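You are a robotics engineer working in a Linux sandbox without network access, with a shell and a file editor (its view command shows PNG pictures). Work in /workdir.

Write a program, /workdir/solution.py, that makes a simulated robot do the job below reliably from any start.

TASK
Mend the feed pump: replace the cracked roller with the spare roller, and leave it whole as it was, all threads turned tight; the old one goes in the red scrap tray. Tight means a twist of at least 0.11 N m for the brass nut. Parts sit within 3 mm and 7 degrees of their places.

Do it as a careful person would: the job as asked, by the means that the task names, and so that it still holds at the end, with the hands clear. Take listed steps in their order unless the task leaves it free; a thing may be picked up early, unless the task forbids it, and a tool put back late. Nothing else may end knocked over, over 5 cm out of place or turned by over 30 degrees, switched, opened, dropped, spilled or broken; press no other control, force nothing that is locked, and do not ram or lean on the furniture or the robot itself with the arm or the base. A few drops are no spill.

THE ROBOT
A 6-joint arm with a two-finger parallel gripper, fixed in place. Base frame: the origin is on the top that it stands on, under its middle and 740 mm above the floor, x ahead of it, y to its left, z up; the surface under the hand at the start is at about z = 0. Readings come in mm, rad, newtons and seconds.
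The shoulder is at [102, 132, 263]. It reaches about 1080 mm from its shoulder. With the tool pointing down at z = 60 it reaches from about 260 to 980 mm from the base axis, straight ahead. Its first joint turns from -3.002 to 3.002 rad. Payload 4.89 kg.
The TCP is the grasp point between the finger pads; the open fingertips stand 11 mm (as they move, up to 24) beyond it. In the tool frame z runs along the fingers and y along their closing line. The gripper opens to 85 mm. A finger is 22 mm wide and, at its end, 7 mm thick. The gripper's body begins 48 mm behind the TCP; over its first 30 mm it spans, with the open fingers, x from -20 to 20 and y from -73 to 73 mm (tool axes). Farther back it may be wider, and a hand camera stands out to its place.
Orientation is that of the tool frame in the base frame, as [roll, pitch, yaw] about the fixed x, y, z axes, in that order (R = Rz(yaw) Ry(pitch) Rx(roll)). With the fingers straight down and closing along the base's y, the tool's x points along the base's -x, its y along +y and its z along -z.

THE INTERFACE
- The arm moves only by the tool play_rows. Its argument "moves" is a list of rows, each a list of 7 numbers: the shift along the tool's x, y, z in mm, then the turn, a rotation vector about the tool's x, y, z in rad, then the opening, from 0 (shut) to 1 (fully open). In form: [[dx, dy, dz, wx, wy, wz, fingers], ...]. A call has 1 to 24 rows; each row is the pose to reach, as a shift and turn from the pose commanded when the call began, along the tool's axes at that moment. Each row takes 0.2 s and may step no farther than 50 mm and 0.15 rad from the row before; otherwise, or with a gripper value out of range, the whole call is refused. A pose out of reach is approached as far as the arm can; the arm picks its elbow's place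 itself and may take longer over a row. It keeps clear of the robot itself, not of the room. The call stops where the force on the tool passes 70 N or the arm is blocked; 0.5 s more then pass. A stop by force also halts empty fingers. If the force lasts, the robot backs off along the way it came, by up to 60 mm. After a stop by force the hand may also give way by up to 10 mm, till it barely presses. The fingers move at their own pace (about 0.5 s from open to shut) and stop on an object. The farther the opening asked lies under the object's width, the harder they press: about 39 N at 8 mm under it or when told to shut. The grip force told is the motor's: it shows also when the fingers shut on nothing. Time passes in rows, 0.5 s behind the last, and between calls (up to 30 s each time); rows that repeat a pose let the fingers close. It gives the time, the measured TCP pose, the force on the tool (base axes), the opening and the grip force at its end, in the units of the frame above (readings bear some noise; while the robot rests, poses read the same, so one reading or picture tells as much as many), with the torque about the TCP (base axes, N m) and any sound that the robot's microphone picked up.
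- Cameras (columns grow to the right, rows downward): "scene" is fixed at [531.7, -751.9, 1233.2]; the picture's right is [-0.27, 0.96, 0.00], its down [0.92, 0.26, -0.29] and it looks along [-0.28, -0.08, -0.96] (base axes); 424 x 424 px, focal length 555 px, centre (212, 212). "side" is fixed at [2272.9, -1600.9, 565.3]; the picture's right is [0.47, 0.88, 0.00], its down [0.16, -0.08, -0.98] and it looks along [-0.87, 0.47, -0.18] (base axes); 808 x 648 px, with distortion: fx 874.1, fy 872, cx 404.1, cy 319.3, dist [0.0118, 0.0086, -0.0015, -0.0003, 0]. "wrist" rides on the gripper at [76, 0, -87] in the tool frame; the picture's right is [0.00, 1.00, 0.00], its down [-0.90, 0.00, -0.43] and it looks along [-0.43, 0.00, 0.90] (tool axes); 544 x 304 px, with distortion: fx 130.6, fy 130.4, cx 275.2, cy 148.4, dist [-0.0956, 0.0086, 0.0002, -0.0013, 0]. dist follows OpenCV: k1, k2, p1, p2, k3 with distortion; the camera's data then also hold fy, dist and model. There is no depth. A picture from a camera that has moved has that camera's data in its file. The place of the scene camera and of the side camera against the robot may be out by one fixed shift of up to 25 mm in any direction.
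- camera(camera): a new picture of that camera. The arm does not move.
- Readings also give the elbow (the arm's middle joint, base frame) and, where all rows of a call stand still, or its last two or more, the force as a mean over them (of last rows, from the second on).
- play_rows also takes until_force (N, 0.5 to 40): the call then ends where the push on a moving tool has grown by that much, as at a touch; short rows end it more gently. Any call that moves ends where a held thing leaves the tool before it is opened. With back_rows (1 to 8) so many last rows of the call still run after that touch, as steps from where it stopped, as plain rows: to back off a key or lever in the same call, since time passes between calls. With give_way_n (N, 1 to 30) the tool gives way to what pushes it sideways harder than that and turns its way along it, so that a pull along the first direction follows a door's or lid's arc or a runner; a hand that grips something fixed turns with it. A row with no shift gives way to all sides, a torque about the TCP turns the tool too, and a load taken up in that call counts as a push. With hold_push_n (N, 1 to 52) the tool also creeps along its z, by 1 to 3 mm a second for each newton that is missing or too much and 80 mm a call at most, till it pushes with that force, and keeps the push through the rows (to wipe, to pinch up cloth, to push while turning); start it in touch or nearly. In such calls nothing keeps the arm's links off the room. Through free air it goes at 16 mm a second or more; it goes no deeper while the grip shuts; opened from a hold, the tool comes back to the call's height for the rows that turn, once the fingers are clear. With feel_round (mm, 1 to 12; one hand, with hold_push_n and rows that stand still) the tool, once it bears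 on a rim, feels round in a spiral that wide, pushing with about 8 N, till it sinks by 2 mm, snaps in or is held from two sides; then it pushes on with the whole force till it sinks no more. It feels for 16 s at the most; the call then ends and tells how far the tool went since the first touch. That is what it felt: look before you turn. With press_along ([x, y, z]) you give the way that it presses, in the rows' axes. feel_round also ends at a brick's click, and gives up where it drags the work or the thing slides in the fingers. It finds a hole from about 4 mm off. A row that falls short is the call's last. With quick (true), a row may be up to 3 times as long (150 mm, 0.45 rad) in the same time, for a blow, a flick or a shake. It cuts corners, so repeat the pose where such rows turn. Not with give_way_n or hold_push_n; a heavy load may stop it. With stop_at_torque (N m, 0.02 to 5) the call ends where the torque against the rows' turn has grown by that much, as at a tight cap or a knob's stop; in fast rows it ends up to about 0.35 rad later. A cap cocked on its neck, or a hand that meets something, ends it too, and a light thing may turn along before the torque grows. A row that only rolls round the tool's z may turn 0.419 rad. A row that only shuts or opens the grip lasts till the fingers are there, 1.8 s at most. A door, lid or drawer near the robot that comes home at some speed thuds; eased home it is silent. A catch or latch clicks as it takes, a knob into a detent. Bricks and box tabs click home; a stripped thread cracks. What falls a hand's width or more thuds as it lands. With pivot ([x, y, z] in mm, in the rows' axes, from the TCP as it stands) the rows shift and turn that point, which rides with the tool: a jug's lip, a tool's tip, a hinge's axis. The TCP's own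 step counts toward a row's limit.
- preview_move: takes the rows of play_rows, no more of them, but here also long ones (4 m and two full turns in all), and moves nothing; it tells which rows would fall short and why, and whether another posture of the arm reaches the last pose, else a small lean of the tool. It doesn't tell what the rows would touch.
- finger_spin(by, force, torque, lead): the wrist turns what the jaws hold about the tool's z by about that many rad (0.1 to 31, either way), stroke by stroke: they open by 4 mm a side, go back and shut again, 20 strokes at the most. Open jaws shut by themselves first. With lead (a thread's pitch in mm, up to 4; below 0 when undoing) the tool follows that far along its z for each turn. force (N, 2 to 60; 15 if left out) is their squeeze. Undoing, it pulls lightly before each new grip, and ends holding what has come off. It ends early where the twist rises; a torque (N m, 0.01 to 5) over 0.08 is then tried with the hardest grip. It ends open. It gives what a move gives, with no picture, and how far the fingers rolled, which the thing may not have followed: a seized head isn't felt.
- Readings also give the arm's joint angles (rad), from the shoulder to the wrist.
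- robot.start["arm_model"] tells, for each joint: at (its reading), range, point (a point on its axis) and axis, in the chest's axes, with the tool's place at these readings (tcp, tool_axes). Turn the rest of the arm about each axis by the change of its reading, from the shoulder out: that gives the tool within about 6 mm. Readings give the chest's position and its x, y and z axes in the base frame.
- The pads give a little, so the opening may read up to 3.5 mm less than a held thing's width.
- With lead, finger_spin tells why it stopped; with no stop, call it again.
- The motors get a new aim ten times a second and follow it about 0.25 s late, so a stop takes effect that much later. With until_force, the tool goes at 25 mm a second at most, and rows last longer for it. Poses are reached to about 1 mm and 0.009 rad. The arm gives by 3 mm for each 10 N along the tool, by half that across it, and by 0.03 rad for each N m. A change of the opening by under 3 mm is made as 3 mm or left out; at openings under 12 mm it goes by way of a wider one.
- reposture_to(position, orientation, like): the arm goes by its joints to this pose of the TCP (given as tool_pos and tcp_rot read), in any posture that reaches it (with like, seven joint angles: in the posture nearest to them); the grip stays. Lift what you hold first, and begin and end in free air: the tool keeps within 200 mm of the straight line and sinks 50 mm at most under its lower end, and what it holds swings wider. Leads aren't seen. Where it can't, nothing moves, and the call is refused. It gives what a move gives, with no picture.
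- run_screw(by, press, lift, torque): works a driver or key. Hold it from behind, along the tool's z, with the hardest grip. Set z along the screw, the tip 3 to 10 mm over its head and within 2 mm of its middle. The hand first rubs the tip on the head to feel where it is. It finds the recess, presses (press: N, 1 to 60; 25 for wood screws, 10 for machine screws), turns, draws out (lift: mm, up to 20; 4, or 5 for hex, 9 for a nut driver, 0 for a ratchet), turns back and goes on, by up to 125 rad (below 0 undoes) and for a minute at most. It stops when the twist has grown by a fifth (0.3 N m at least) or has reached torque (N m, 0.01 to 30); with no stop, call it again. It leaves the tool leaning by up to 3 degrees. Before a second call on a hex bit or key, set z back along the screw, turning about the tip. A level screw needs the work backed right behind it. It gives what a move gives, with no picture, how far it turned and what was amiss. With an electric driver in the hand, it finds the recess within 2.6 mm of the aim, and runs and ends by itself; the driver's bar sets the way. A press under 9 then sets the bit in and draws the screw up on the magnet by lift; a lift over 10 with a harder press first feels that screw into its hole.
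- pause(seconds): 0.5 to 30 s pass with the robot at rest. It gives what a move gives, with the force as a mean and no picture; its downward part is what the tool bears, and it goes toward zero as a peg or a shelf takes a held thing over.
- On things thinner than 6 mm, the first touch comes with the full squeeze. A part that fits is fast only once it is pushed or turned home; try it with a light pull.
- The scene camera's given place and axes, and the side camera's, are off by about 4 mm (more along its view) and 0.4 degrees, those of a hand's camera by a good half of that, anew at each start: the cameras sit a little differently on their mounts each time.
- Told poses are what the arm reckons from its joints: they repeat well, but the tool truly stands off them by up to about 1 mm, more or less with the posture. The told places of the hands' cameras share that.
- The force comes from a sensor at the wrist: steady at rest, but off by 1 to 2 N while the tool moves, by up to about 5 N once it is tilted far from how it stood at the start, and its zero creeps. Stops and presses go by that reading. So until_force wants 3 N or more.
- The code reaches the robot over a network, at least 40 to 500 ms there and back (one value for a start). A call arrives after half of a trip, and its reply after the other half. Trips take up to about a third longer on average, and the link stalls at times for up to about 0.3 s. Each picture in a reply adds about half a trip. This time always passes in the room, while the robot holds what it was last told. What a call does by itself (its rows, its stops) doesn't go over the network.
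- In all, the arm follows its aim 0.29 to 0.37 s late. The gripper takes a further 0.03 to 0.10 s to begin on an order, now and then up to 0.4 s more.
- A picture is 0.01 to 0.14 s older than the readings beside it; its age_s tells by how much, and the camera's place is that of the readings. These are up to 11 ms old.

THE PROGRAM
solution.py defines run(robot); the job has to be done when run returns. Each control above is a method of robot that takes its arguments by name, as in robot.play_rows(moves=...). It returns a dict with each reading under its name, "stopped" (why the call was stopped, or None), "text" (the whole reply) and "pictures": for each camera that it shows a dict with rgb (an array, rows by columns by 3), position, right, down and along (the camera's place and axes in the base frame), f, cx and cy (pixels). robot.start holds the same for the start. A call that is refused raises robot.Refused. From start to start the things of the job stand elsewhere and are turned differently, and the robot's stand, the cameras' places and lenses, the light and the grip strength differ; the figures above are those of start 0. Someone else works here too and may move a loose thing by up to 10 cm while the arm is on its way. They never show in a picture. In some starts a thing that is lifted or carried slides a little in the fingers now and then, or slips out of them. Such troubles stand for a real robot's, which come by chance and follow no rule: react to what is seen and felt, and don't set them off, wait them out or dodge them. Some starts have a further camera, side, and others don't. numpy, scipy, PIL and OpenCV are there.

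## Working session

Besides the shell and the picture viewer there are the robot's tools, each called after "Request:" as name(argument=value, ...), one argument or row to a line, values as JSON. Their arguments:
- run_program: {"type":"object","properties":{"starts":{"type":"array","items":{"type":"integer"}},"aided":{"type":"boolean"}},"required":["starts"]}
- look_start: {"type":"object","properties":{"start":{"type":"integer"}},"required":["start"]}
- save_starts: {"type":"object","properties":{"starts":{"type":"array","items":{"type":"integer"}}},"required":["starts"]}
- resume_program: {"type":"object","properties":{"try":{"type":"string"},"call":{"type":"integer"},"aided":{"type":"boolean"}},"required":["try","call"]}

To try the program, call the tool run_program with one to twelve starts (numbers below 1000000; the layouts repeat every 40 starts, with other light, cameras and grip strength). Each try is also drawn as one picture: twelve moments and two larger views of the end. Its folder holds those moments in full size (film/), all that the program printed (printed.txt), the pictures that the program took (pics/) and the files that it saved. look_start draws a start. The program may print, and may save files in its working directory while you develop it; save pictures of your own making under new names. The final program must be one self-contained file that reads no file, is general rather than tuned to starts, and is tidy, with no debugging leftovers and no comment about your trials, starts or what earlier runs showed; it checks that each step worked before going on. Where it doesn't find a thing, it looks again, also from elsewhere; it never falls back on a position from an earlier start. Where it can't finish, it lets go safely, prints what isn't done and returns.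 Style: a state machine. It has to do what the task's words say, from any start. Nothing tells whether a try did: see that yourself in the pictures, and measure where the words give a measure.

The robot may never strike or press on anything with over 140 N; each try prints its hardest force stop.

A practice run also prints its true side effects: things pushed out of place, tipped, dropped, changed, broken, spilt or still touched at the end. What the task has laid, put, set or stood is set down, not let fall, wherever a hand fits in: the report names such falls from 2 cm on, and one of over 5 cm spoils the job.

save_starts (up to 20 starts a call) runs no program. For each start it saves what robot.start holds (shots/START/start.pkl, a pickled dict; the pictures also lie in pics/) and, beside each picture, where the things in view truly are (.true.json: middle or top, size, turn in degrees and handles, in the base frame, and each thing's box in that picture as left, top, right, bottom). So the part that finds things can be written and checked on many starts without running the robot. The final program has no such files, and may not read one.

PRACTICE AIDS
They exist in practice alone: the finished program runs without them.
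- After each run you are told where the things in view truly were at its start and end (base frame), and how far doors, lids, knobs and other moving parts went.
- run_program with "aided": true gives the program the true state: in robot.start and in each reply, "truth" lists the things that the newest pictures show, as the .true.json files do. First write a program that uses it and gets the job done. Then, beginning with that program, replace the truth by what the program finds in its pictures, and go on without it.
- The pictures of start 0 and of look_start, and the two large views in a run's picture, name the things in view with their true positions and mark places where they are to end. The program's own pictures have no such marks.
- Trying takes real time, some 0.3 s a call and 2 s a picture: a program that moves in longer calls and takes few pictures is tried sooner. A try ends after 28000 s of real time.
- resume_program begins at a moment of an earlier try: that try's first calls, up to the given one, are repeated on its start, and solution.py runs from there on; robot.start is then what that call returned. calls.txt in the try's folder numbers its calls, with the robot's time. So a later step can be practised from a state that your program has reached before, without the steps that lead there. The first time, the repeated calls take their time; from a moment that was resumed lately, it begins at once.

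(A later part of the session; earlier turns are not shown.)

```bash
cd /workdir; df -h . | tail -1; cat > dev/motion.py <<'EOF'
import cv2
import numpy as np
from scipy.optimize import least_squares
from scipy.spatial.transform import Rotation

UP = np.array([0.0, 0.0, 1.0])
SHOULDER = np.array([60.0, 0.0, 263.0])
FULL_OPENING = 85.0
TIP = 24.0
WRIST_ROLL = 2.8


class Trouble(Exception):
    """A step did not work out."""


def wrap(angle, period=2 * np.pi):
    return (angle + period / 2) % period - period / 2


def turned(points, angle):
    """Points turned about the vertical."""
    return Rotation.from_rotvec(angle * UP).apply(points)


def axes(pose):
    """Tool axes of a pose (x, y, z, yaw, tilt). Yaw is the side that the camera is on."""
    return Rotation.from_euler("ZXY", [pose[3], np.pi, pose[4]]).as_matrix()


def heading(point):
    """Angle of the arm's first joint when its wrist stands over the point."""
    x, y = point[:2] - SHOULDER[:2]
    return np.arctan2(y, x) - np.arcsin(min(1.0, 133.7 / np.hypot(x, y)))


def tool_pose(point, yaw, tilt=0.0):
    """A pose whose yaw is counted from the middle of the wrist's range."""
    middle = heading(point) + np.pi
    return np.array([*point, middle + wrap(yaw - middle), tilt])


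def raised(pose, by):
    return pose + [0, 0, by, 0, 0]


def at_height(pose, z):
    return raised(pose, z - pose[2])


def line(start, end, step):
    count = int(np.ceil(max(np.linalg.norm(end[:3] - start[:3]) / step,
                            np.linalg.norm(end[3:] - start[3:]) / 0.12, 1)))
    return list(np.linspace(start, end, count + 1)[1:])


class Arm:
    """Turns poses in the base frame into the robot's relative rows."""

    def __init__(self, robot):
        self.robot = robot
        self.reading = robot.start
        self.opening = min(self.width, FULL_OPENING)
        self.adopt_reading()

    position = property(lambda self: np.array(self.reading["tool_pos"], float))
    rotation = property(lambda self: Rotation.from_euler("xyz", self.reading["tcp_rot"]).as_matrix())
    width = property(lambda self: self.reading["width"])
    roll = property(lambda self: self.reading["joint angles"][-1])
    force = property(lambda self: np.array(self.reading.get("mean force", self.reading["force"]), float))

    def adopt_reading(self):
        """Take the measured pose for the commanded one."""
        self.aim, self.aim_axes = self.position, self.rotation
        side = np.cross(self.aim_axes[:, 1], -UP)
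        tilt = np.arctan2(self.aim_axes[:, 2] @ side, -self.aim_axes[2, 2])
        self.pose = tool_pose(self.aim, np.arctan2(side[1], side[0]), tilt)

    def send(self, rows, **options):
        moves = [[*map(float, row), self.opening / FULL_OPENING] for row in rows]
        self.reading = self.robot.play_rows(moves=moves, **options)
        return self.reading["stopped"]

    def follow(self, poses, **options):
        """Play poses; tells why the robot stopped early, or None."""
        for first in range(0, len(poses), 24):
            batch = poses[first:first + 24]
            stopped = self.send([[*(self.aim_axes.T @ (pose[:3] - self.aim)),
                                  *Rotation.from_matrix(self.aim_axes.T @ axes(pose)).as_rotvec()]
                                 for pose in batch], **options)
            if stopped:
                self.adopt_reading()
                return stopped
            self.pose = np.array(batch[-1])
            self.aim, self.aim_axes = self.pose[:3], axes(self.pose)
        return None

    def move(self, goal, step=45.0):
        """Go straight through free air."""
        stopped = self.follow(line(self.pose, goal, step))
        if stopped or np.linalg.norm(self.position - goal[:3]) > 6:
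            self.adopt_reading()
            raise Trouble(f"the arm did not arrive ({stopped or 'out of reach'})")

    def align(self, goal, tolerance=0.35):
        """Come down onto a pose, always the same way round, until the joints' play is cancelled."""
        across = np.append(turned([0, 3.0, 0], heading(goal)), [0.02, 0])
        path = [raised(goal + across, 8), raised(goal, 8), raised(goal, 8), raised(goal, 4), goal, goal]
        for _ in range(4):
            stopped = self.follow(line(self.pose, path[0], 30) + path[1:])
            if stopped:
                raise Trouble(f"the arm did not arrive ({stopped})")
            lean = Rotation.from_matrix(axes(goal).T @ self.rotation).magnitude()
            if np.linalg.norm(self.position[:2] - goal[:2]) < tolerance and lean < 0.007:
                break
            self.adopt_reading()

    def lower(self, z, force, step=1.5):
        """Go down to a height; tells whether something was touched before that."""
        start, goal = self.pose, at_height(self.pose, z)
        touched = self.follow(line(start, goal, step), until_force=force)
        if touched:
            self.pose = at_height(goal, self.position[2])
            self.aim, self.aim_axes = self.pose[:3], axes(self.pose)
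        return touched

    def grip(self, opening):
        self.opening = opening
        self.send([[0] * 6] * 2)
        return self.width

    def twist(self, angle, advance=0.0, step=0.4, **options):
        """Roll about the tool's axis (clockwise from above) while advancing along it."""
        count = int(np.ceil(abs(angle) / step)) or 1
        rows = [[0, 0, advance * k / count, 0, 0, angle * k / count] for k in range(1, count + 1)]
        before = self.roll
        stopped = self.send(rows + rows[-1:], **options)
        share = np.clip((self.roll - before) / angle, 0, 1) if stopped else 1.0
        self.pose = self.pose - np.array([0, 0, advance, angle, 0]) * share
        self.aim, self.aim_axes = self.pose[:3], axes(self.pose)
        return stopped
EOF
cat > dev/logged.py <<'EOF'

import json as _json
class Logged:
    """practice only: traces all calls"""
    def __init__(s, robot):
        s._r = robot; s.start = robot.start; s.Refused = robot.Refused; s.n = 0; s.tag = ''; s.last = robot.start
        s.truth = {x['name']: x for x in robot.start.get('truth', [])}
        s.f = open('trace.txt', 'w'); s.g = open('shots.jsonl', 'w')
    def note(s, *a):
        s.f.write('   # ' + ' '.join(str(np.round(x, 2).tolist()) if isinstance(x, (np.ndarray, float, np.floating)) else str(x) for x in a) + '\n'); s.f.flush()
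    def __getattr__(s, name):
        fn = getattr(s._r, name)
        def call(**kw):
            r = fn(**kw); s.n += 1
            now = {x['name']: x for x in r.get('truth', [])}
            s.truth.update(now)
            if 'tool_pos' in r: s.last = r
            if name == 'camera':
                s.g.write(_json.dumps(dict(n=s.n, tag=s.tag, cam=kw['camera'], truth=list(now.values()), tool_pos=list(s.last['tool_pos']), tcp_rot=list(s.last['tcp_rot']), width=s.last['width']), default=lambda o: np.asarray(o).tolist()) + '\n'); s.g.flush()
                s.f.write(f'{s.n} PIC {s.tag}\n')
            elif 'tool_pos' in r:
                o = {k: v for k, v in kw.items() if k != 'moves'}
                near = ''
                R = Rotation.from_euler('xyz', r['tcp_rot']).as_matrix()
                for k in ('pump cover', 'brass nut', 'roller retainer', 'cracked roller', 'spare roller'):
                    if k in now and 'centre' in now[k]:
                        q = R.T @ (np.array(now[k]['centre']) - r['tool_pos'])
                        if np.hypot(q[0], q[1]) < 12 and abs(q[2]) < (62 if k == 'pump cover' else 30): near += f" {k.split()[0 if 'roller' in k[5:] else 1][:3]}{np.round(q,1).tolist()}y{now[k]['yaw']:.0f}t{now[k].get('tilt')}"
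                snd = r.get('sound') or r.get('sounds') or ''
                s.f.write(f"{s.n} {name[:4]}{len(kw.get('moves', []))} {o or ''} t{r['time_s']:.0f} p{list(r['tool_pos'])} F{list(r.get('mean force', r['force']))} Tz{r['wrist_torque'][2]} w{r['width']} J{r['joint angles'][-1]}{near} {snd} {(r['stopped'] or '')[:90]}\n")
                extra = set(r) - {'stopped','text','time_s','tool_pos','tcp_rot','force','wrist_torque','width','grip_force','joint angles','elbow','mean force','pictures','truth','chest position','chest axes'}
                if extra: s.f.write('      ' + str({k: r[k] for k in extra}) + '\n')
            s.f.flush()
            return r
        return call
EOF
cat > dev/e5.py <<'EOF'

def run(robot):
    robot=Logged(robot); A=Arm(robot); T=robot.truth; note=robot.note
    def snap(tag): robot.tag=tag; robot.camera(camera='wrist')
    def xy(n): return np.array([*T[n]['centre'][:2],0.])
    yaw=np.radians(T['pump cover']['yaw']); c=xy('pump cover')
    def P(x,y,z,turn=0,o=None): return tool_pose((c if o is None else o)+turned([x,y,z],yaw),yaw+np.pi/2+turn)
    def travel(goal,h):
        A.move(at_height(A.pose,max(h,A.pose[2]))); A.move(at_height(goal,max(h,goal[2]))); A.move(goal)
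    def grasp(o,z,opening,tag):
        A.grip(opening); A.move(P(0,0,z+30,o=o)); snap(tag+' hover'); A.align(P(0,0,z+18,o=o)); A.lower(z,5,step=3); A.grip(0); snap(tag+' grasped')
    def park(o,z,h,opening,tag):
        travel(P(0,0,z+12,o=o),h); snap(tag+' low'); A.lower(z-5,3); A.grip(opening); A.move(raised(A.pose,35)); snap(tag+' parked')
    travel(P(0,-60,340),340); A.grip(45); snap('high')
    sp=turned(xy('spare roller')-c,-yaw)
    side=1 if sp[0]<0 else -1
    spots=[np.array(q+(0,),float) for q in ((-150,-60),(-120,-120),(-200,-90),(120,-120),(150,-60),(210,-100),(-260,-70),(-40,-150),(40,-150),(-130,-180),(130,-180))]
    spots=[q for q in spots if np.linalg.norm((c+turned(q,yaw))[:2]-[60,0])<890]
    cov=max(spots,key=lambda q:min(np.linalg.norm(q-sp),260)-0.1*np.linalg.norm(q)-100*(abs(q[0])<140))
    rest=[q for q in spots if np.linalg.norm(q-sp)>55 and np.linalg.norm(q-cov)>170]
    nut=rest[0]; ret=[q for q in rest if np.linalg.norm(q-nut)>60][0]
    cov,nut,ret=[c+turned(q,yaw) for q in (cov,nut,ret)]
    A.move(P(0,-76,190)); snap('knob top'); A.move(P(0,0,190))
    grasp(c,153,42,'cover')
    A.move(raised(A.pose,12),step=2); note('cover pulled'); A.move(at_height(A.pose,230),step=15); snap('cover held')
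    park(cov,98.7,230,45,'cover'); travel(P(0,-76,190,o=cov),190); snap('cover top')
    travel(P(0,-76,150),200); snap('head top')
    c=np.mean([xy('brass nut')],0)
    A.move(P(0,0,160)); snap('cal0')
    for a in (-2.0,4.0): A.twist(a); snap('cal')
    A.twist(-2.0)
    A.grip(31); A.align(P(0,0,147)); A.twist(WRIST_ROLL-A.roll); A.lower(129.5,5,step=3)
    for k in range(9):
        A.grip(0); A.twist(-2*WRIST_ROLL,-0.89); z=A.pose[2]
        if k>=4:
            f0=A.force[2]; A.follow([at_height(A.pose,z+3)]*4); note('pull',k,A.force[2]-f0)
            if A.force[2]-f0>-2.0: break
            A.follow([at_height(A.pose,z)]*2)
        A.grip(31); A.twist(2*WRIST_ROLL)
    A.move(raised(A.pose,16),step=4); A.twist(-A.roll); A.move(P(0,0,170)); snap('nut held')
    park(nut,26,170,34,'nut'); travel(P(0,-76,70,o=nut),70); snap('nut top')
    travel(P(0,-76,140),170); snap('ret top'); A.move(P(0,0,150))
    grasp(c,120.5,32,'ret'); A.move(at_height(A.pose,160),step=6); snap('ret held')
    park(ret,33.2,170,34,'ret'); travel(P(0,-76,70,o=ret),70); snap('ret top mat')
    travel(P(0,-86,115),170); snap('rollers top'); A.move(P(0,-76,150)); A.move(P(0,-23,150))
    pin=xy('cracked roller')
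    grasp(pin,97,29,'old'); A.move(at_height(A.pose,150),step=6); snap('old held')
    tray=np.array([*T['red scrap tray inside']['top'][:2],0.])
    travel(P(-20,-15,150,o=tray),160); snap('tray')
    park(tray+turned([-15,-10,0],yaw),34,150,29,'old')
    s=xy('spare roller'); travel(P(0,-76,170,o=s),170); snap('spare high')
    s=xy('spare roller'); A.move(P(0,0,170,o=s)); A.move(P(0,0,80,o=s))
    grasp(xy('spare roller'),30,36,'spare'); A.move(at_height(A.pose,160),step=20); snap('spare held')
    travel(P(0,-86,125),160); snap('pins top'); A.move(P(0,-86,150))
    def inhand(n):
        d=xy(n)-A.position; d[2]=0; return d
    snap('x'); A.move(P(0,0,150,o=pin)); snap('spare over')
    d=inhand('spare roller'); note('inhand',d)
    A.align(P(0,0,131,o=pin)); snap('spare aligned')
    t=A.lower(94,5); note('spare in',t,A.position); snap('spare seated'); A.grip(29); A.move(at_height(A.pose,150),step=15); snap('spare left')
    A.move(P(0,-76,150)); A.move(P(0,-86,115)); snap('rollers top2')
    travel(P(0,0,80,o=xy('roller retainer')*0+ret),170)
    grasp(ret,33.4,34,'ret2'); A.move(at_height(A.pose,170),step=20); snap('ret2 held')
    A.move(P(0,0,170)); snap('ret2 over'); A.align(P(0,0,153)); snap('ret2 aligned')
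    t=A.lower(117,5); note('ret in',t,A.position); snap('ret2 seated'); A.grip(32); A.move(at_height(A.pose,160),step=15); snap('ret2 left')
    A.move(P(0,-76,140)); snap('ret top2')
    travel(P(0,0,80,o=nut),170)
    grasp(nut,26.5,34,'nut2'); A.move(at_height(A.pose,170),step=20); snap('nut2 held')
    A.move(P(0,0,170)); snap('nut2 over'); A.align(P(0,0,146)); snap('nut2 aligned')
    A.twist(-WRIST_ROLL-A.roll)
    t=A.lower(128,4,step=1); note('nut in',t,A.position)
    A.follow([raised(A.pose,-1.2)]*3)
    for k in range(10):
        t=A.twist(2*WRIST_ROLL,0.89,step=0.4 if k<5 else 0.25,stop_at_torque=0.06); note('stroke',k,t)
        if t: break
        if k==0:
            z=A.pose[2]; A.follow([at_height(A.pose,z+3.5)]*4); A.follow([at_height(A.pose,z)]*3)
        A.grip(31); A.twist(-2*WRIST_ROLL); A.grip(0)
    r=robot.finger_spin(by=3,force=30,torque=0.16,lead=1); note(r['text'][:400]); A.reading=r; A.adopt_reading(); A.opening=A.width
    A.move(raised(A.pose,30),step=10); A.twist(-A.roll); A.move(P(0,0,160)); snap('nut on'); A.move(P(0,-76,150)); snap('head top2')
    travel(P(0,0,140,o=cov),190)
    grasp(cov,99,42,'cover2'); A.move(at_height(A.pose,230),step=15); snap('cover2 held')
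    A.move(P(0,0,230)); snap('cover2 over'); A.move(P(0,0,205),step=10); A.align(P(0,0,195)); snap('cover2 aligned')
    t=A.lower(165,5,step=4); t=A.lower(150,5); note('cover touch',t,A.position)
    t=A.lower(138,35,step=1); note('cover press',t,A.position)
    A.grip(42); A.move(at_height(A.pose,190),step=10); snap('cover on'); A.move(P(0,-60,300)); snap('end')
    print('finished')
EOF
cat dev/motion.py dev/logged.py dev/e5.py > solution.py; python3 -c "
import json,numpy as np
from scipy.spatial.transform import Rotation as R
for s in range(40):
    T={x['name']:x for x in json.load(open(f'shots/{s}/pics/000_scene.true.json'))['things']}
    c=np.array(T['pump cover']['centre']);c[2]=0;yaw=np.radians(T['pump cover']['yaw'])
    sp=np.array(T['spare roller']['centre'])
    print(s,int(T['pump cover']['yaw']),int(np.hypot(*(c[:2]-[60,0]))),np.round(R.from_euler('z',-yaw).apply(sp-c)[:2]).astype(int),int(np.hypot(*(sp[:2]-[60,0]))),end=' | ')
"
```

```text
/dev/vda        252G  1.7G   80G   3% /
0 0 775 [-151  -74] 834 | 1 45 728 [-196  -54] 775 | 2 0 739 [-201  -85] 795 | 3 90 719 [-208  -45] 746 | 4 90 719 [ -58 -143] 849 | 5 0 767 [ -65 -125] 885 | 6 45 721 [-199  -69] 796 | 7 0 767 [-118 -100] 860 | 8 45 751 [-129   40] 683 | 9 0 775 [-99 -75] 836 | 10 45 718 [-174  -64] 796 | 11 0 767 [ -65 -136] 896 | 12 45 728 [-222  -42] 766 | 13 0 767 [ -70 -127] 887 | 14 0 767 [180   6] 806 | 15 90 675 [  73 -161] 818 | 16 90 719 [-166  -68] 768 | 17 0 761 [108  -1] 778 | 18 0 767 [ -93 -113] 873 | 19 0 761 [133 -20] 802 | 20 0 775 [173  45] 786 | 21 0 775 [ -93 -112] 874 | 22 0 767 [173   0] 809 | 23 0 739 [-185  -23] 733 | 24 0 767 [ -25 -123] 886 | 25 0 767 [-99 -44] 804 | 26 0 767 [-131  -29] 789 | 27 0 767 [-108  -22] 782 | 28 45 705 [-146  -22] 784 | 29 45 721 [-143  -40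] 760 | 30 0 767 [ -62 -186] 946 | 31 45 717 [-122  -96] 819 | 32 45 721 [-190  -27] 753 | 33 0 767 [148  68] 736 | 34 0 767 [-123 -121] 881 | 35 45 751 [-122   35] 690 | 36 0 767 [132  16] 780 | 37 90 719 [-167  -78] 778 | 38 45 705 [-228    8] 802 | 39 0 767 [-132 -131] 891 | 
```

Request:
run_program(
  starts=[19,1,3,7,23,26],
  aided=true,
)

```text
start 19: the program crashed; ended at 8 s after 5 calls; force stops 0; side effects: none; picture: runs/009_start19/film.png
truly, at the start (base frame, mm): spare roller middle [248.0, -780.0, 10.0], turned -24.0 degrees; pump roller middle [135.0, -749.0, 77.0], turned 0.0 degrees; pump roller middle [95.0, -749.0, 77.0], turned 0.0 degrees; roller retainer middle [115.0, -766.0, 95.0], turned 0.0 degrees; brass nut middle [115.0, -760.0, 110.0], turned 0.0 degrees; pump cover middle [115.0, -760.0, 98.0], turned 0.0 degrees; cracked roller middle [115.0, -783.0, 77.0], turned 0.0 degrees; red scrap tray inside top [385.0, -765.0, 4.0], turned 0.0 degrees; fermenter leaflet middle [280.0, -564.0, 133.0], turned 180.0 degrees; head plate middle [415.0, -345.0, 16.0], turned 180.0 degrees; thumb nut middle [347.0, -200.0, 8.0], turned 180.0 degrees; fermenter vessel middle [105.0, -300.0, 68.0], turned -180.0 degrees; rotor leaflet middle [646.0, -620.0, 133.0], turned 90.0 degrees; impeller middle [165.0, -172.0, 9.0], turned 180.0 degrees
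truly, at the end (base frame, mm): spare roller middle [248.0, -780.0, 10.0], turned -24.0 degrees; pump roller middle [135.0, -749.0, 77.0], turned 0.0 degrees; pump roller middle [95.0, -749.0, 77.0], turned 0.0 degrees; roller retainer middle [115.0, -766.0, 95.0], turned 0.0 degrees; brass nut middle [115.0, -760.0, 110.0], turned 0.0 degrees; pump cover middle [115.0, -760.0, 98.0], turned 0.0 degrees; cracked roller middle [115.0, -783.0, 77.0], turned 0.0 degrees; red scrap tray inside top [385.0, -765.0, 4.0], turned 0.0 degrees; feed pump middle [115.0, -766.0, 57.0], turned 0.0 degrees; fermenter leaflet middle [280.0, -564.0, 133.0], turned 180.0 degrees; pump leaflet middle [-180.0, -626.0, 133.0], turned 0.0 degrees; scrap tray middle [385.0, -765.0, 11.0], turned 0.0 degrees
Traceback (most recent call last):
  File "solution.py", line 197, in run
    nut=rest[0]; ret=[q for q in rest if np.linalg.norm(q-nut)>60][0]
        ~~~~^^^
IndexError: list index out of range

start 1: the program ran to its end; ended at 557 s after 305 calls; force stops 0; side effects: none; picture: runs/009_start1/film.png
truly, at the start (base frame, mm): spare roller middle [554.0, -598.0, 10.0], turned 36.0 degrees; pump roller middle [660.0, -399.0, 77.0], turned 45.0 degrees; pump roller middle [632.0, -427.0, 77.0], turned 45.0 degrees; roller retainer middle [658.0, -425.0, 95.0], turned 45.0 degrees; brass nut middle [654.0, -421.0, 110.0], turned 45.0 degrees; pump cover middle [654.0, -421.0, 98.0], turned 45.0 degrees; cracked roller middle [670.0, -437.0, 77.0], turned 45.0 degrees; red scrap tray inside top [848.0, -234.0, 4.0], turned 45.0 degrees; air sparger middle [312.0, -275.0, 71.0], turned -135.0 degrees; acidity probe middle [278.0, -308.0, 61.0], turned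 -135.0 degrees; harvest tube middle [261.0, -257.0, 63.0], turned -135.0 degrees; oxygen probe middle [244.0, -342.0, 61.0], turned -135.0 degrees; stirrer shaft middle [227.0, -291.0, 72.0], turned -135.0 degrees; temperature probe middle [210.0, -376.0, 61.0], turned -135.0 degrees; exhaust condenser middle [193.0, -325.0, 54.0], turned -135.0 degrees; probe holder middle [244.0, -308.0, 18.0], turned -135.0 degrees
truly, at the end (base frame, mm): spare roller middle [670.0, -437.0, 77.0], turned 31.0 degrees; pump roller middle [660.0, -399.0, 77.0], turned 45.0 degrees; pump roller middle [632.0, -427.0, 77.0], turned 45.0 degrees; roller retainer middle [658.0, -425.0, 95.0], turned 45.0 degrees; brass nut middle [654.0, -421.0, 110.0], turned 105.0 degrees; pump cover middle [654.0, -421.0, 98.0], turned 45.0 degrees; cracked roller middle [844.0, -252.0, 14.0], turned 45.0 degrees; red scrap tray inside top [848.0, -234.0, 4.0], turned 45.0 degrees; feed pump middle [658.0, -425.0, 57.0], turned 45.0 degrees; fermenter leaflet middle [632.0, -165.0, 133.0], turned -135.0 degrees; scrap tray middle [848.0, -234.0, 11.0], turned 45.0 degrees; pump leaflet middle [342.0, -527.0, 133.0], turned 42.0 degrees
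finished

start 3: the program ran to its end; ended at 490 s after 294 calls; force stops 0; side effects: none; picture: runs/009_start3/film.png
truly, at the start (base frame, mm): spare roller middle [805.0, -43.0, 10.0], turned 43.0 degrees; pump roller middle [748.0, 185.0, 77.0], turned 90.0 degrees; pump roller middle [748.0, 145.0, 77.0], turned 90.0 degrees; roller retainer middle [766.0, 165.0, 95.0], turned 90.0 degrees; brass nut middle [760.0, 165.0, 110.0], turned 90.0 degrees; pump cover middle [760.0, 165.0, 98.0], turned 90.0 degrees; cracked roller middle [783.0, 165.0, 77.0], turned 90.0 degrees; red scrap tray inside top [765.0, 435.0, 4.0], turned 90.0 degrees; head plate middle [345.0, 465.0, 16.0], turned -90.0 degrees; thumb nut middle [200.0, 397.0, 8.0], turned -90.0 degrees; fermenter leaflet middle [564.0, 330.0, 133.0], turned -90.0 degrees; fermenter vessel middle [300.0, 155.0, 68.0], turned -90.0 degrees; impeller middle [172.0, 215.0, 9.0], turned -90.0 degrees
truly, at the end (base frame, mm): spare roller middle [783.0, 165.0, 77.0], turned 43.0 degrees; pump roller middle [749.0, 185.0, 77.0], turned 90.0 degrees; pump roller middle [748.0, 146.0, 77.0], turned 90.0 degrees; roller retainer middle [883.0, 102.0, 8.0], turned 92.0 degrees; brass nut middle [760.0, 165.0, 110.0], turned -174.0 degrees; pump cover middle [760.0, 165.0, 98.0], turned 90.0 degrees; cracked roller middle [776.0, 420.0, 14.0], turned 90.0 degrees; red scrap tray inside top [765.0, 435.0, 4.0], turned 90.0 degrees; feed pump middle [766.0, 165.0, 57.0], turned 90.0 degrees; fermenter leaflet middle [564.0, 330.0, 133.0], turned -90.0 degrees; scrap tray middle [765.0, 435.0, 11.0], turned 90.0 degrees; pump leaflet middle [559.0, -126.0, 133.0], turned 87.0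 degrees
finished

start 7: the program crashed; ended at 33 s after 28 calls; force stops 0; side effects: none; picture: runs/009_start7/film.png
truly, at the start (base frame, mm): spare roller middle [47.0, -860.0, 10.0], turned -165.0 degrees; pump roller middle [185.0, -749.0, 77.0], turned 0.0 degrees; pump roller middle [145.0, -749.0, 77.0], turned 0.0 degrees; roller retainer middle [165.0, -766.0, 95.0], turned 0.0 degrees; brass nut middle [165.0, -760.0, 110.0], turned 0.0 degrees; pump cover middle [165.0, -760.0, 98.0], turned 0.0 degrees; cracked roller middle [165.0, -783.0, 77.0], turned 0.0 degrees; red scrap tray inside top [435.0, -765.0, 4.0], turned 0.0 degrees; air sparger middle [26.0, -415.0, 71.0], turned 180.0 degrees; acidity probe middle [-21.0, -414.0, 61.0], turned 180.0 degrees; harvest tube middle [3.0, -366.0, 63.0], turned -180.0 degrees; pump leaflet middle [-117.0, -572.0, 133.0], turned -4.0 degrees; oxygen probe middle [-69.0, -414.0, 61.0], turned 180.0 degrees; stirrer shaft middle [-45.0, -366.0, 72.0], turned -180.0 degrees; temperature probe middle [-117.0, -414.0, 61.0], turned 180.0 degrees; exhaust condenser middle [-93.0, -366.0, 54.0], turned -180.0 degrees
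truly, at the end (base frame, mm): spare roller middle [47.0, -860.0, 10.0], turned -165.0 degrees; pump roller middle [185.0, -748.0, 77.0], turned 0.0 degrees; pump roller middle [145.0, -748.0, 77.0], turned 0.0 degrees; roller retainer middle [165.0, -765.0, 95.0], turned 0.0 degrees; brass nut middle [165.0, -760.0, 110.0], turned 0.0 degrees; pump cover middle [315.0, -820.0, 43.0], turned 0.0 degrees; cracked roller middle [165.0, -783.0, 77.0], turned 0.0 degrees; red scrap tray inside top [435.0, -765.0, 4.0], turned 0.0 degrees; feed pump middle [165.0, -766.0, 57.0], turned 0.0 degrees; scrap tray middle [435.0, -765.0, 11.0], turned 0.0 degrees; fermenter leaflet middle [330.0, -564.0, 133.0], turned 180.0 degrees
Traceback (most recent call last):
  File "solution.py", line 202, in run
    park(cov,98.7,230,45,'cover'); travel(P(0,-76,190,o=cov),190); snap('cover top')
                                   ~~~~~~^^^^^^^^^^^^^^^^^^^^^^^^
  File "solution.py", line 185, in travel
    A.move(at_height(A.pose,max(h,A.pose[2]))); A.move(at_height(goal,max(h,goal[2]))); A.move(goal)
                                                ~~~~~~^^^^^^^^^^^^^^^^^^^^^^^^^^^^^^^^
  File "solution.py", line 103, in move
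    raise Trouble(f"the arm did not arrive ({stopped or 'out of reach'})")
<run_path>.Trouble: the arm did not arrive (out of reach)

start 23: the program crashed; ended at 37 s after 29 calls; force stops 0; side effects: none; picture: runs/009_start23/film.png
truly, at the start (base frame, mm): spare roller middle [80.0, -733.0, 10.0], turned 81.0 degrees; pump roller middle [285.0, -698.0, 77.0], turned 0.0 degrees; pump roller middle [245.0, -698.0, 77.0], turned 0.0 degrees; roller retainer middle [265.0, -715.0, 95.0], turned 0.0 degrees; brass nut middle [265.0, -710.0, 110.0], turned 0.0 degrees; pump cover middle [265.0, -710.0, 98.0], turned 0.0 degrees; cracked roller middle [265.0, -733.0, 77.0], turned 0.0 degrees; red scrap tray inside top [535.0, -715.0, 4.0], turned 0.0 degrees; fermenter leaflet middle [430.0, -513.0, 133.0], turned 180.0 degrees; air sparger middle [126.0, -365.0, 71.0], turned 180.0 degrees; fermenter vessel middle [255.0, -250.0, 68.0], turned -180.0 degrees; head plate middle [565.0, -295.0, 16.0], turned 180.0 degrees; harvest tube middle [103.0, -316.0, 63.0], turned -180.0 degrees; acidity probe middle [79.0, -364.0, 61.0], turned 180.0 degrees; feed pump middle [265.0, -716.0, 57.0], turned 0.0 degrees
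truly, at the end (base frame, mm): spare roller middle [80.0, -733.0, 10.0], turned 81.0 degrees; pump roller middle [285.0, -698.0, 77.0], turned 0.0 degrees; pump roller middle [245.0, -698.0, 77.0], turned 0.0 degrees; roller retainer middle [265.0, -715.0, 95.0], turned 0.0 degrees; brass nut middle [265.0, -710.0, 110.0], turned 0.0 degrees; pump cover middle [414.0, -770.0, 43.0], turned 0.0 degrees; cracked roller middle [265.0, -732.0, 77.0], turned 0.0 degrees; red scrap tray inside top [535.0, -715.0, 4.0], turned 0.0 degrees; feed pump middle [265.0, -716.0, 57.0], turned 0.0 degrees; scrap tray middle [535.0, -715.0, 11.0], turned 0.0 degrees; fermenter leaflet middle [430.0, -513.0, 133.0], turned 180.0 degrees
Traceback (most recent call last):
  File "solution.py", line 202, in run
    park(cov,98.7,230,45,'cover'); travel(P(0,-76,190,o=cov),190); snap('cover top')
                                   ~~~~~~^^^^^^^^^^^^^^^^^^^^^^^^
  File "solution.py", line 185, in travel
    A.move(at_height(A.pose,max(h,A.pose[2]))); A.move(at_height(goal,max(h,goal[2]))); A.move(goal)
                                                ~~~~~~^^^^^^^^^^^^^^^^^^^^^^^^^^^^^^^^
  File "solution.py", line 103, in move
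    raise Trouble(f"the arm did not arrive ({stopped or 'out of reach'})")
<run_path>.Trouble: the arm did not arrive (out of reach)

start 26: the program crashed; ended at 35 s after 28 calls; force stops 0; side effects: none; picture: runs/009_start26/film.png
truly, at the start (base frame, mm): spare roller middle [34.0, -789.0, 10.0], turned 116.0 degrees; pump roller middle [185.0, -749.0, 77.0], turned 0.0 degrees; pump roller middle [145.0, -749.0, 77.0], turned 0.0 degrees; roller retainer middle [165.0, -766.0, 95.0], turned 0.0 degrees; brass nut middle [165.0, -760.0, 110.0], turned 0.0 degrees; pump cover middle [165.0, -760.0, 98.0], turned 0.0 degrees; cracked roller middle [165.0, -783.0, 77.0], turned 0.0 degrees; red scrap tray inside top [435.0, -765.0, 4.0], turned 0.0 degrees; air sparger middle [26.0, -415.0, 71.0], turned 180.0 degrees; harvest tube middle [3.0, -366.0, 63.0], turned -180.0 degrees; acidity probe middle [-21.0, -414.0, 61.0], turned 180.0 degrees; stirrer shaft middle [-45.0, -366.0, 72.0], turned -180.0 degrees; oxygen probe middle [-69.0, -414.0, 61.0], turned 180.0 degrees; temperature probe middle [-117.0, -414.0, 61.0], turned 180.0 degrees; exhaust condenser middle [-93.0, -366.0, 54.0], turned -180.0 degrees; fermenter vessel middle [155.0, -300.0, 68.0], turned -180.0 degrees
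truly, at the end (base frame, mm): spare roller middle [34.0, -789.0, 10.0], turned 116.0 degrees; pump roller middle [185.0, -748.0, 77.0], turned 0.0 degrees; pump roller middle [145.0, -748.0, 77.0], turned 0.0 degrees; roller retainer middle [165.0, -765.0, 95.0], turned 0.0 degrees; brass nut middle [165.0, -760.0, 110.0], turned 0.0 degrees; pump cover middle [316.0, -820.0, 43.0], turned 0.0 degrees; cracked roller middle [165.0, -783.0, 77.0], turned 0.0 degrees; red scrap tray inside top [435.0, -765.0, 4.0], turned 0.0 degrees; scrap tray middle [435.0, -765.0, 11.0], turned 0.0 degrees; feed pump middle [165.0, -766.0, 57.0], turned 0.0 degrees; fermenter leaflet middle [330.0, -564.0, 133.0], turned 180.0 degrees
Traceback (most recent call last):
  File "solution.py", line 202, in run
    park(cov,98.7,230,45,'cover'); travel(P(0,-76,190,o=cov),190); snap('cover top')
                                   ~~~~~~^^^^^^^^^^^^^^^^^^^^^^^^
  File "solution.py", line 185, in travel
    A.move(at_height(A.pose,max(h,A.pose[2]))); A.move(at_height(goal,max(h,goal[2]))); A.move(goal)
                                                ~~~~~~^^^^^^^^^^^^^^^^^^^^^^^^^^^^^^^^
  File "solution.py", line 103, in move
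    raise Trouble(f"the arm did not arrive ({stopped or 'out of reach'})")
<run_path>.Trouble: the arm did not arrive (out of reach)
```

```bash
cd /workdir; sed -e 's/stopped in row/row/; s/the force on the tool changed by as much as was asked.*/TOUCH/; s/, /,/g; s/play//' runs/009_start1/trace.txt | awk '{print substr($0,1,170)}' | sed -n '8,20p;42,100p;172,215p'
```

```text
      {"joints allow a turn about the tool's z of": [2.967,-2.967]}
5 PIC high
6 4  t9 p[708.0,-474.2,189.3] F[0.2,-0.2,0.7] Tz0.01 w45.2 J-0.017  
      {"joints allow a turn about the tool's z of": [2.967,-2.967]}
7 PIC knob top
8 2  t11 p[653.6,-420.7,190.3] F[-0.5,0.0,0.0] Tz0.0 w45.2 J-0.019  
      {"joints allow a turn about the tool's z of": [2.967,-2.967]}
9 2  t12 p[653.7,-420.7,190.4] F[-0.62,-0.26,0.07] Tz0.0 w42.4 J-0.019  
      {"joints allow a turn about the tool's z of": [2.967,-2.967]}
10 1  t14 p[653.6,-420.9,183.2] F[-1.1,0.0,-0.1] Tz0.01 w42.4 J-0.019  
      {"joints allow a turn about the tool's z of": [2.967,-2.967]}
11 PIC cover hover
12 6  t16 p[653.8,-420.7,171.3] F[0.1,-0.4,0.0] Tz0.01 w42.4 J-0.016  
24 12 {'until_force': 3} t36 p[802.6,-357.7,97.7] F[-0.2,-0.3,0.6] Tz0.03 w24.0 J0.169 cov[0.3,-0.7,54.7]y45t0  row 12: TOUCH
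      {'row 12': "TOUCH
25 2  t37 p[802.6,-357.7,97.7] F[-0.32,-0.13,0.42] Tz0.01 w44.8 J0.169 cov[0.3,-0.7,54.7]y45t0  
      {"joints allow a turn about the tool's z of": [2.793,-3.142]}
26 1  t38 p[802.5,-357.6,132.2] F[0.1,-0.6,-0.1] Tz-0.01 w44.8 J0.169  
      {"joints allow a turn about the tool's z of": [2.793,-3.142]}
27 PIC cover parked
28 2  t40 p[802.5,-357.4,190.3] F[-0.6,-0.4,1.0] Tz-0.01 w44.8 J0.169  
      {"joints allow a turn about the tool's z of": [2.793,-3.142]}
29 2  t42 p[856.1,-410.8,189.6] F[-0.3,0.6,0.2] Tz0.0 w44.8 J0.155  
      {"joints allow a turn about the tool's z of": [2.793,-3.142]}
30 1  t43 p[856.4,-411.1,190.0] F[-0.28,-0.23,0.49] Tz-0.01 w44.8 J0.155  
      {"joints allow a turn about the tool's z of": [2.793,-3.142]}
31 PIC cover top
32 1  t44 p[856.6,-410.9,200.1] F[0.4,-0.4,0.3] Tz-0.01 w44.8 J0.155  
      {"joints allow a turn about the tool's z of": [2.793,-3.142]}
33 4  t46 p[707.7,-474.8,200.1] F[0.2,-0.4,0.7] Tz-0.01 w44.8 J-0.017  
      {"joints allow a turn about the tool's z of": [2.967,-2.967]}
34 2  t48 p[708.1,-475.1,149.8] F[-0.4,-0.1,0.1] Tz0.01 w44.8 J-0.017  
      {"joints allow a turn about the tool's z of": [2.967,-2.967]}
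35 PIC head top
36 2  t50 p[653.7,-421.5,159.5] F[-0.3,-0.3,0.8] Tz-0.01 w44.8 J-0.021  
      {"joints allow a turn about the tool's z of": [2.967,-2.967]}
37 PIC cal0
38 6  t52 p[653.8,-421.7,159.7] F[0.6,-0.3,0.3] Tz-0.01 w44.8 J-2.014  
      {"joints allow a turn about the tool's z of": [5.061,-1.047]}
39 PIC cal
40 11  t56 p[654.0,-421.6,160.6] F[-0.5,-0.9,0.3] Tz0.0 w44.8 J1.984  
      {"joints allow a turn about the tool's z of": [1.047,-4.887]}
41 PIC cal
42 6  t59 p[654.5,-421.3,160.2] F[0.0,-0.3,0.4] Tz-0.01 w44.8 J-0.017  
      {"joints allow a turn about the tool's z of": [2.967,-2.967]}
43 2  t60 p[654.5,-421.3,160.2] F[0.12,-0.46,0.47] Tz0.0 w30.8 J-0.016  
      {"joints allow a turn about the tool's z of": [2.967,-2.967]}
44 6  t62 p[654.3,-421.3,146.8] F[-0.2,0.2,1.0] Tz0.0 w30.8 J-0.016  
      {"joints allow a turn about the tool's z of": [2.967,-2.967]}
45 6  t65 p[653.9,-420.6,147.6] F[-0.5,-0.6,0.3] Tz-0.01 w30.8 J-0.023  
      {"joints allow a turn about the tool's z of": [2.967,-2.967]}
46 6  t67 p[654.1,-421.5,146.8] F[-0.5,-0.3,1.2] Tz0.02 w30.8 J-0.009  
      {"joints allow a turn about the tool's z of": [2.967,-2.967]}
47 6  t69 p[654.2,-420.4,146.6] F[0.1,-0.1,1.0] Tz0.0 w30.8 J-0.023  
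      {"joints allow a turn about the tool's z of": [2.967,-2.967]}
48 9  t72 p[654.1,-420.2,146.6] F[-0.5,0.4,0.7] Tz0.01 w30.8 J2.808  
      {"joints allow a turn about the tool's z of": [0.175,-5.76]}
49 6 {'until_force': 5} t74 p[654.1,-420.5,129.6] F[-0.6,-0.2,0.6] Tz0.02 w30.8 J2.806 nut[0.1,0.5,19.6]y45t0  
      {"joints allow a turn about the tool's z of": [0.175,-5.76]}
50 2  t76 p[653.9,-421.0,129.8] F[-0.94,-1.63,1.43] Tz-0.05 w21.6 J2.808 nut[0.0,-0.0,19.8]y45t0  
      {"joints allow a turn about the tool's z of": [0.175,-5.76]}
51 15  t80 p[654.3,-420.7,130.7] F[-0.6,-0.1,0.3] Tz-0.01 w21.6 J-2.794 nut[0.2,0.4,19.7]y6t0  
      {"joints allow a turn about the tool's z of": [5.76,-0.175]}
52 2  t81 p[654.3,-420.7,130.6] F[-0.46,-0.37,0.09] Tz0.0 w31.6 J-2.793 nut[0.2,0.4,19.6]y6t0  
      {"joints allow a turn about the tool's z of": [5.76,-0.175]}
53 15  t85 p[654.0,-420.4,130.5] F[-0.4,-0.2,1.3] Tz0.01 w31.6 J2.806 nut[0.2,0.5,19.5]y6t0  
      {"joints allow a turn about the tool's z of": [0.175,-5.76]}
54 2  t87 p[653.8,-420.7,130.7] F[-1.19,-1.06,1.42] Tz0.01 w22.0 J2.805 nut[0.3,0.1,19.7]y6t0  
      {"joints allow a turn about the tool's z of": [0.175,-5.76]}
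55 15  t91 p[654.2,-420.4,131.7] F[0.1,-0.2,0.2] Tz-0.03 w22.0 J-2.794 nut[0.5,0.4,19.7]y-33t0  
      {"joints allow a turn about the tool's z of": [5.76,-0.175]}
56 2  t92 p[654.2,-420.3,131.7] F[-0.31,-0.2,-0.01] Tz0.0 w30.8 J-2.794 nut[0.6,0.4,19.7]y-33t0  
90 PIC nut held
91 1  t176 p[653.4,-421.4,170.1] F[0.24,-0.57,-0.41] Tz0.0 w21.6 J-0.01 nut[0.7,-0.0,19.1]y-68t0  
      {"joints allow a turn about the tool's z of": [2.967,-2.967]}
92 4  t178 p[652.3,-591.1,170.4] F[-0.4,0.3,-0.3] Tz0.01 w21.6 J-0.154 nut[0.4,-0.2,19.4]y-68t0  
      {"joints allow a turn about the tool's z of": [3.142,-2.793]}
93 3  t180 p[652.9,-591.0,38.4] F[-0.2,0.1,0.5] Tz0.01 w21.6 J-0.154 nut[0.7,-0.7,19.4]y-68t0  
      {"joints allow a turn about the tool's z of": [3.142,-2.793]}
94 PIC nut low
95 12 {'until_force': 3} t183 p[653.0,-591.1,26.2] F[-0.4,-0.7,1.1] Tz0.02 w21.6 J-0.154 nut[0.9,-0.7,19.2]y-68t0  row 12: TOUCH
      {'row 12': "TOUCH
96 2  t185 p[653.0,-591.1,26.1] F[-0.47,-0.4,0.69] Tz0.0 w33.5 J-0.154 nut[0.9,-0.7,19.1]y-68t0  
      {"joints allow a turn about the tool's z of": [3.142,-2.793]}
97 1  t186 p[652.8,-591.0,61.4] F[-0.5,0.2,-0.3] Tz-0.01 w33.5 J-0.154  
      {"joints allow a turn about the tool's z of": [3.142,-2.793]}
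98 PIC nut parked
99 1  t188 p[652.7,-591.0,70.1] F[-0.4,-0.7,-0.1] Tz-0.01 w33.5 J-0.154  
      {"joints allow a turn about the tool's z of": [3.142,-2.793]}
100 2  t189 p[706.7,-644.7,69.3] F[-0.7,-0.1,0.7] Tz0.0 w33.5 J-0.14  
      {"joints allow a turn about the tool's z of": [3.142,-2.793]}
101 1  t190 p[706.6,-644.8,69.8] F[-0.4,0.23,0.6] Tz0.0 w33.5 J-0.14  
      {"joints allow a turn about the tool's z of": [3.142,-2.793]}
102 PIC nut top
103 3  t193 p[706.2,-645.0,170.3] F[-0.4,0.0,1.0] Tz0.0 w33.5 J-0.14  
      {"joints allow a turn about the tool's z of": [3.142,-2.793]}
104 4  t195 p[706.4,-475.0,169.8] F[-0.7,0.0,1.2] Tz0.02 w33.5 J-0.009  
      {"joints allow a turn about the tool's z of": [2.967,-2.967]}
105 1  t196 p[707.0,-475.4,139.9] F[0.1,0.2,0.6] Tz0.02 w33.5 J-0.01  
      {"joints allow a turn about the tool's z of": [2.967,-2.967]}
106 PIC ret top
107 2  t198 p[653.6,-420.7,149.7] F[-0.1,-0.8,1.1] Tz0.01 w33.5 J-0.01  
      {"joints allow a turn about the tool's z of": [2.967,-2.967]}
108 2  t199 p[653.9,-420.9,149.6] F[0.11,-0.76,1.2] Tz0.01 w33.5 J-0.01  
      {"joints allow a turn about the tool's z of": [2.967,-2.967]}
109 1  t200 p[653.9,-420.9,149.6] F[0.1,-0.6,0.9] Tz0.0 w33.5 J-0.01  
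      {"joints allow a turn about the tool's z of": [2.967,-2.967]}
110 PIC ret hover
111 6  t203 p[653.6,-421.1,138.0] F[0.1,-0.3,1.3] Tz0.01 w33.5 J-0.014  
      {"joints allow a turn about the tool's z of": [2.967,-2.967]}
112 6  t205 p[654.2,-420.5,138.9] F[-0.3,0.2,0.4] Tz0.02 w33.5 J-0.012  
      {"joints allow a turn about the tool's z of": [2.967,-2.967]}
113 6  t207 p[653.7,-421.3,138.0] F[-0.2,0.4,0.8] Tz0.01 w33.5 J-0.021  
      {"joints allow a turn about the tool's z of": [2.967,-2.967]}
114 6  t210 p[653.7,-420.9,138.3] F[-0.3,0.1,0.3] Tz0.01 w33.5 J-0.017  
      {"joints allow a turn about the tool's z of": [2.967,-2.967]}
```

```bash
cd /workdir; sed -e 's/stopped in row/row/; s/the force on the tool changed by as much as was asked.*/TOUCH/; s/, /,/g; s/play//' runs/009_start1/trace.txt | awk '{print substr($0,1,420)}' | sed -n '243,345p' | grep -v PIC
```

```text
      {"joints allow a turn about the tool's z of": [3.316,-2.618]}
132 3  t234 p[572.3,-707.5,169.2] F[-1.1,-0.3,0.6] Tz0.0 w34.0 J-0.312  
      {"joints allow a turn about the tool's z of": [3.316,-2.618]}
133 6  t237 p[714.9,-481.9,169.5] F[-0.2,-0.6,1.1] Tz0.0 w34.0 J-0.014  
      {"joints allow a turn about the tool's z of": [2.967,-2.967]}
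134 2  t238 p[714.7,-482.6,114.5] F[-0.7,-0.3,1.3] Tz0.01 w34.0 J-0.016  
      {"joints allow a turn about the tool's z of": [2.967,-2.967]}
136 1  t240 p[707.3,-475.3,149.1] F[-0.6,-0.6,0.3] Tz0.01 w34.0 J-0.016  
      {"joints allow a turn about the tool's z of": [2.967,-2.967]}
137 2  t241 p[670.2,-437.5,150.2] F[-0.6,-0.5,0.7] Tz0.0 w34.0 J-0.016  
      {"joints allow a turn about the tool's z of": [2.967,-2.967]}
138 2  t243 p[670.4,-437.4,150.2] F[-0.32,-0.55,0.76] Tz0.0 w28.8 J-0.016  
      {"joints allow a turn about the tool's z of": [2.967,-2.967]}
139 1  t244 p[669.6,-437.0,127.2] F[-1.3,-0.2,0.3] Tz0.02 w28.8 J-0.016  
      {"joints allow a turn about the tool's z of": [2.967,-2.967]}
141 6  t247 p[670.2,-437.1,115.2] F[-0.3,-0.6,1.3] Tz0.01 w28.8 J-0.014  
      {"joints allow a turn about the tool's z of": [2.967,-2.967]}
142 6 {'until_force': 5} t249 p[670.2,-437.1,97.6] F[-0.2,0.0,1.5] Tz0.0 w28.8 J-0.014 cra[0.1,-0.1,20.6]y45t0  
      {"joints allow a turn about the tool's z of": [2.967,-2.967]}
143 2  t251 p[670.2,-437.1,97.6] F[-0.14,0.13,1.54] Tz0.01 w18.0 J-0.014 cra[0.1,-0.1,20.6]y45t0  
      {"joints allow a turn about the tool's z of": [2.967,-2.967]}
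145 9  t254 p[670.3,-437.0,150.1] F[-0.5,-0.3,0.8] Tz-0.02 w18.0 J-0.014 cra[0.1,-0.2,20.1]y45t0  
      {"joints allow a turn about the tool's z of": [2.967,-2.967]}
147 1  t256 p[670.2,-437.4,160.2] F[-0.5,-0.3,0.3] Tz-0.01 w18.0 J-0.014 cra[0.3,0.1,20.2]y45t0  
      {"joints allow a turn about the tool's z of": [2.967,-2.967]}
148 6  t258 p[845.3,-259.0,159.6] F[-1.0,0.5,0.3] Tz0.0 w18.0 J0.305 cra[0.1,-0.2,20.6]y45t0  
      {"joints allow a turn about the tool's z of": [2.618,-3.316]}
149 1  t259 p[845.4,-259.7,149.2] F[-0.3,0.5,1.3] Tz0.0 w18.0 J0.305 cra[-0.0,-0.5,20.2]y45t0  
      {"joints allow a turn about the tool's z of": [2.618,-3.316]}
151 1  t261 p[845.4,-259.7,149.2] F[-0.45,0.51,1.54] Tz0.01 w18.0 J0.305 cra[-0.0,-0.5,20.2]y45t0  
      {"joints allow a turn about the tool's z of": [2.618,-3.316]}
152 1  t262 p[845.0,-252.9,149.5] F[0.0,0.1,1.8] Tz0.01 w18.0 J0.312 cra[-0.2,-0.1,20.5]y45t0  
      {"joints allow a turn about the tool's z of": [2.618,-3.316]}
153 3  t264 p[844.6,-252.2,45.9] F[-0.9,0.0,0.6] Tz0.01 w18.0 J0.312 cra[0.5,-0.3,19.9]y45t0  
      {"joints allow a turn about the tool's z of": [2.618,-3.316]}
155 12 {'until_force': 3} t267 p[844.5,-252.3,34.3] F[-0.1,-0.2,2.1] Tz0.01 w18.0 J0.312 cra[0.5,-0.1,20.3]y45t0  row 11: TOUCH
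      {'row 11': "TOUCH
156 2  t269 p[844.4,-252.3,34.3] F[-0.21,-0.15,1.35] Tz0.01 w28.8 J0.312 cra[0.4,-0.1,20.3]y45t0  
      {"joints allow a turn about the tool's z of": [2.618,-3.316]}
157 1  t270 p[844.7,-252.2,69.7] F[0.2,0.0,0.1] Tz-0.01 w28.8 J0.312  
      {"joints allow a turn about the tool's z of": [2.618,-3.316]}
159 3  t272 p[845.1,-252.4,170.1] F[0.4,0.2,0.7] Tz-0.01 w28.8 J0.312  
      {"joints allow a turn about the tool's z of": [2.618,-3.316]}
160 11  t276 p[607.3,-652.1,169.9] F[-0.3,0.0,1.1] Tz0.0 w28.8 J-0.243  
      {"joints allow a turn about the tool's z of": [3.142,-2.793]}
161 1  t278 p[607.3,-652.1,169.8] F[-0.36,0.14,0.47] Tz0.0 w28.8 J-0.243  
      {"joints allow a turn about the tool's z of": [3.142,-2.793]}
163 2  t280 p[553.3,-597.8,170.1] F[-0.5,0.7,1.1] Tz0.0 w28.8 J-0.267  
      {"joints allow a turn about the tool's z of": [3.316,-2.793]}
164 2  t282 p[553.7,-598.0,80.3] F[-0.9,-0.5,0.6] Tz0.02 w28.8 J-0.265  
      {"joints allow a turn about the tool's z of": [3.316,-2.793]}
165 2  t283 p[553.7,-597.9,80.1] F[-0.78,-0.31,0.54] Tz0.01 w35.6 J-0.265  
      {"joints allow a turn about the tool's z of": [3.316,-2.793]}
166 1  t285 p[552.6,-597.2,60.4] F[-0.2,-0.1,0.7] Tz0.01 w35.6 J-0.267  
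      {"joints allow a turn about the tool's z of": [3.316,-2.793]}
168 6  t287 p[552.8,-597.5,48.3] F[0.0,0.4,0.8] Tz0.01 w35.6 J-0.265  
      {"joints allow a turn about the tool's z of": [3.316,-2.793]}
169 6  t290 p[554.3,-598.3,48.0] F[-0.6,0.4,1.2] Tz0.01 w35.6 J-0.267  
      {"joints allow a turn about the tool's z of": [3.316,-2.793]}
170 6  t292 p[554.3,-597.8,48.0] F[-0.2,-0.3,0.6] Tz0.01 w35.6 J-0.269  
      {"joints allow a turn about the tool's z of": [3.316,-2.793]}
171 6  t294 p[553.5,-597.7,48.4] F[-0.9,-0.7,0.4] Tz0.02 w35.6 J-0.272  
      {"joints allow a turn about the tool's z of": [3.316,-2.793]}
172 7 {'until_force': 5} t296 p[553.6,-597.8,30.0] F[-0.6,-0.2,1.0] Tz0.01 w35.6 J-0.272 spa[-0.5,0.2,20.0]y36t0  
      {"joints allow a turn about the tool's z of": [3.316,-2.793]}
173 2  t298 p[553.6,-597.8,30.1] F[-0.8,-0.33,1.34] Tz0.01 w17.6 J-0.272 spa[-0.5,0.2,20.1]y35t0  
      {"joints allow a turn about the tool's z of": [3.316,-2.793]}
175 7  t301 p[553.6,-597.7,159.9] F[-1.0,-0.4,0.5] Tz-0.01 w17.6 J-0.272 spa[-1.2,-0.6,19.9]y35t0  
      {"joints allow a turn about the tool's z of": [3.316,-2.793]}
177 1  t302 p[553.7,-597.9,160.0] F[-0.75,-0.56,0.54] Tz-0.01 w17.6 J-0.272 spa[-1.0,-0.5,20.0]y35t0  
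      {"joints allow a turn about the tool's z of": [3.316,-2.793]}
178 5  t304 p[715.4,-482.2,159.7] F[0.6,0.3,0.3] Tz0.0 w17.6 J-0.009 spa[-1.0,-0.2,19.7]y35t0  
      {"joints allow a turn about the tool's z of": [2.967,-2.967]}
179 1  t306 p[715.4,-482.6,124.5] F[0.0,0.2,0.8] Tz0.02 w17.6 J-0.01 spa[-0.7,0.1,19.5]y35t0  
      {"joints allow a turn about the tool's z of": [2.967,-2.967]}
181 1  t307 p[715.2,-482.4,149.3] F[-1.3,-0.2,0.7] Tz0.0 w17.6 J-0.01 spa[-0.9,0.1,20.3]y35t0  
      {"joints allow a turn about the tool's z of": [2.967,-2.967]}
183 2  t309 p[670.0,-437.8,149.4] F[-0.6,0.0,0.3] Tz0.0 w17.6 J-0.012 spa[-0.8,0.5,19.4]y35t0  
      {"joints allow a turn about the tool's z of": [2.967,-2.967]}
   # inhand [1.0,-0.2,0.0]
185 6  t312 p[670.6,-437.9,130.8] F[-0.3,1.3,1.3] Tz0.0 w17.6 J-0.016 spa[-0.4,0.2,19.8]y35t0  
      {"joints allow a turn about the tool's z of": [2.967,-2.967]}
186 6  t314 p[670.1,-437.2,130.3] F[-0.1,0.3,0.2] Tz0.02 w17.6 J-0.019 spa[-1.2,0.0,19.3]y35t0  
      {"joints allow a turn about the tool's z of": [2.967,-2.967]}
188 24 {'until_force': 5} t317 p[669.9,-436.8,121.3] F[-0.9,0.0,1.2] Tz0.01 w17.6 J-0.019 spa[-0.2,-0.1,20.3]y35t0  row 10: TOUCH
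      {'row 10': "TOUCH
   # spare in row 10: TOUCH
```

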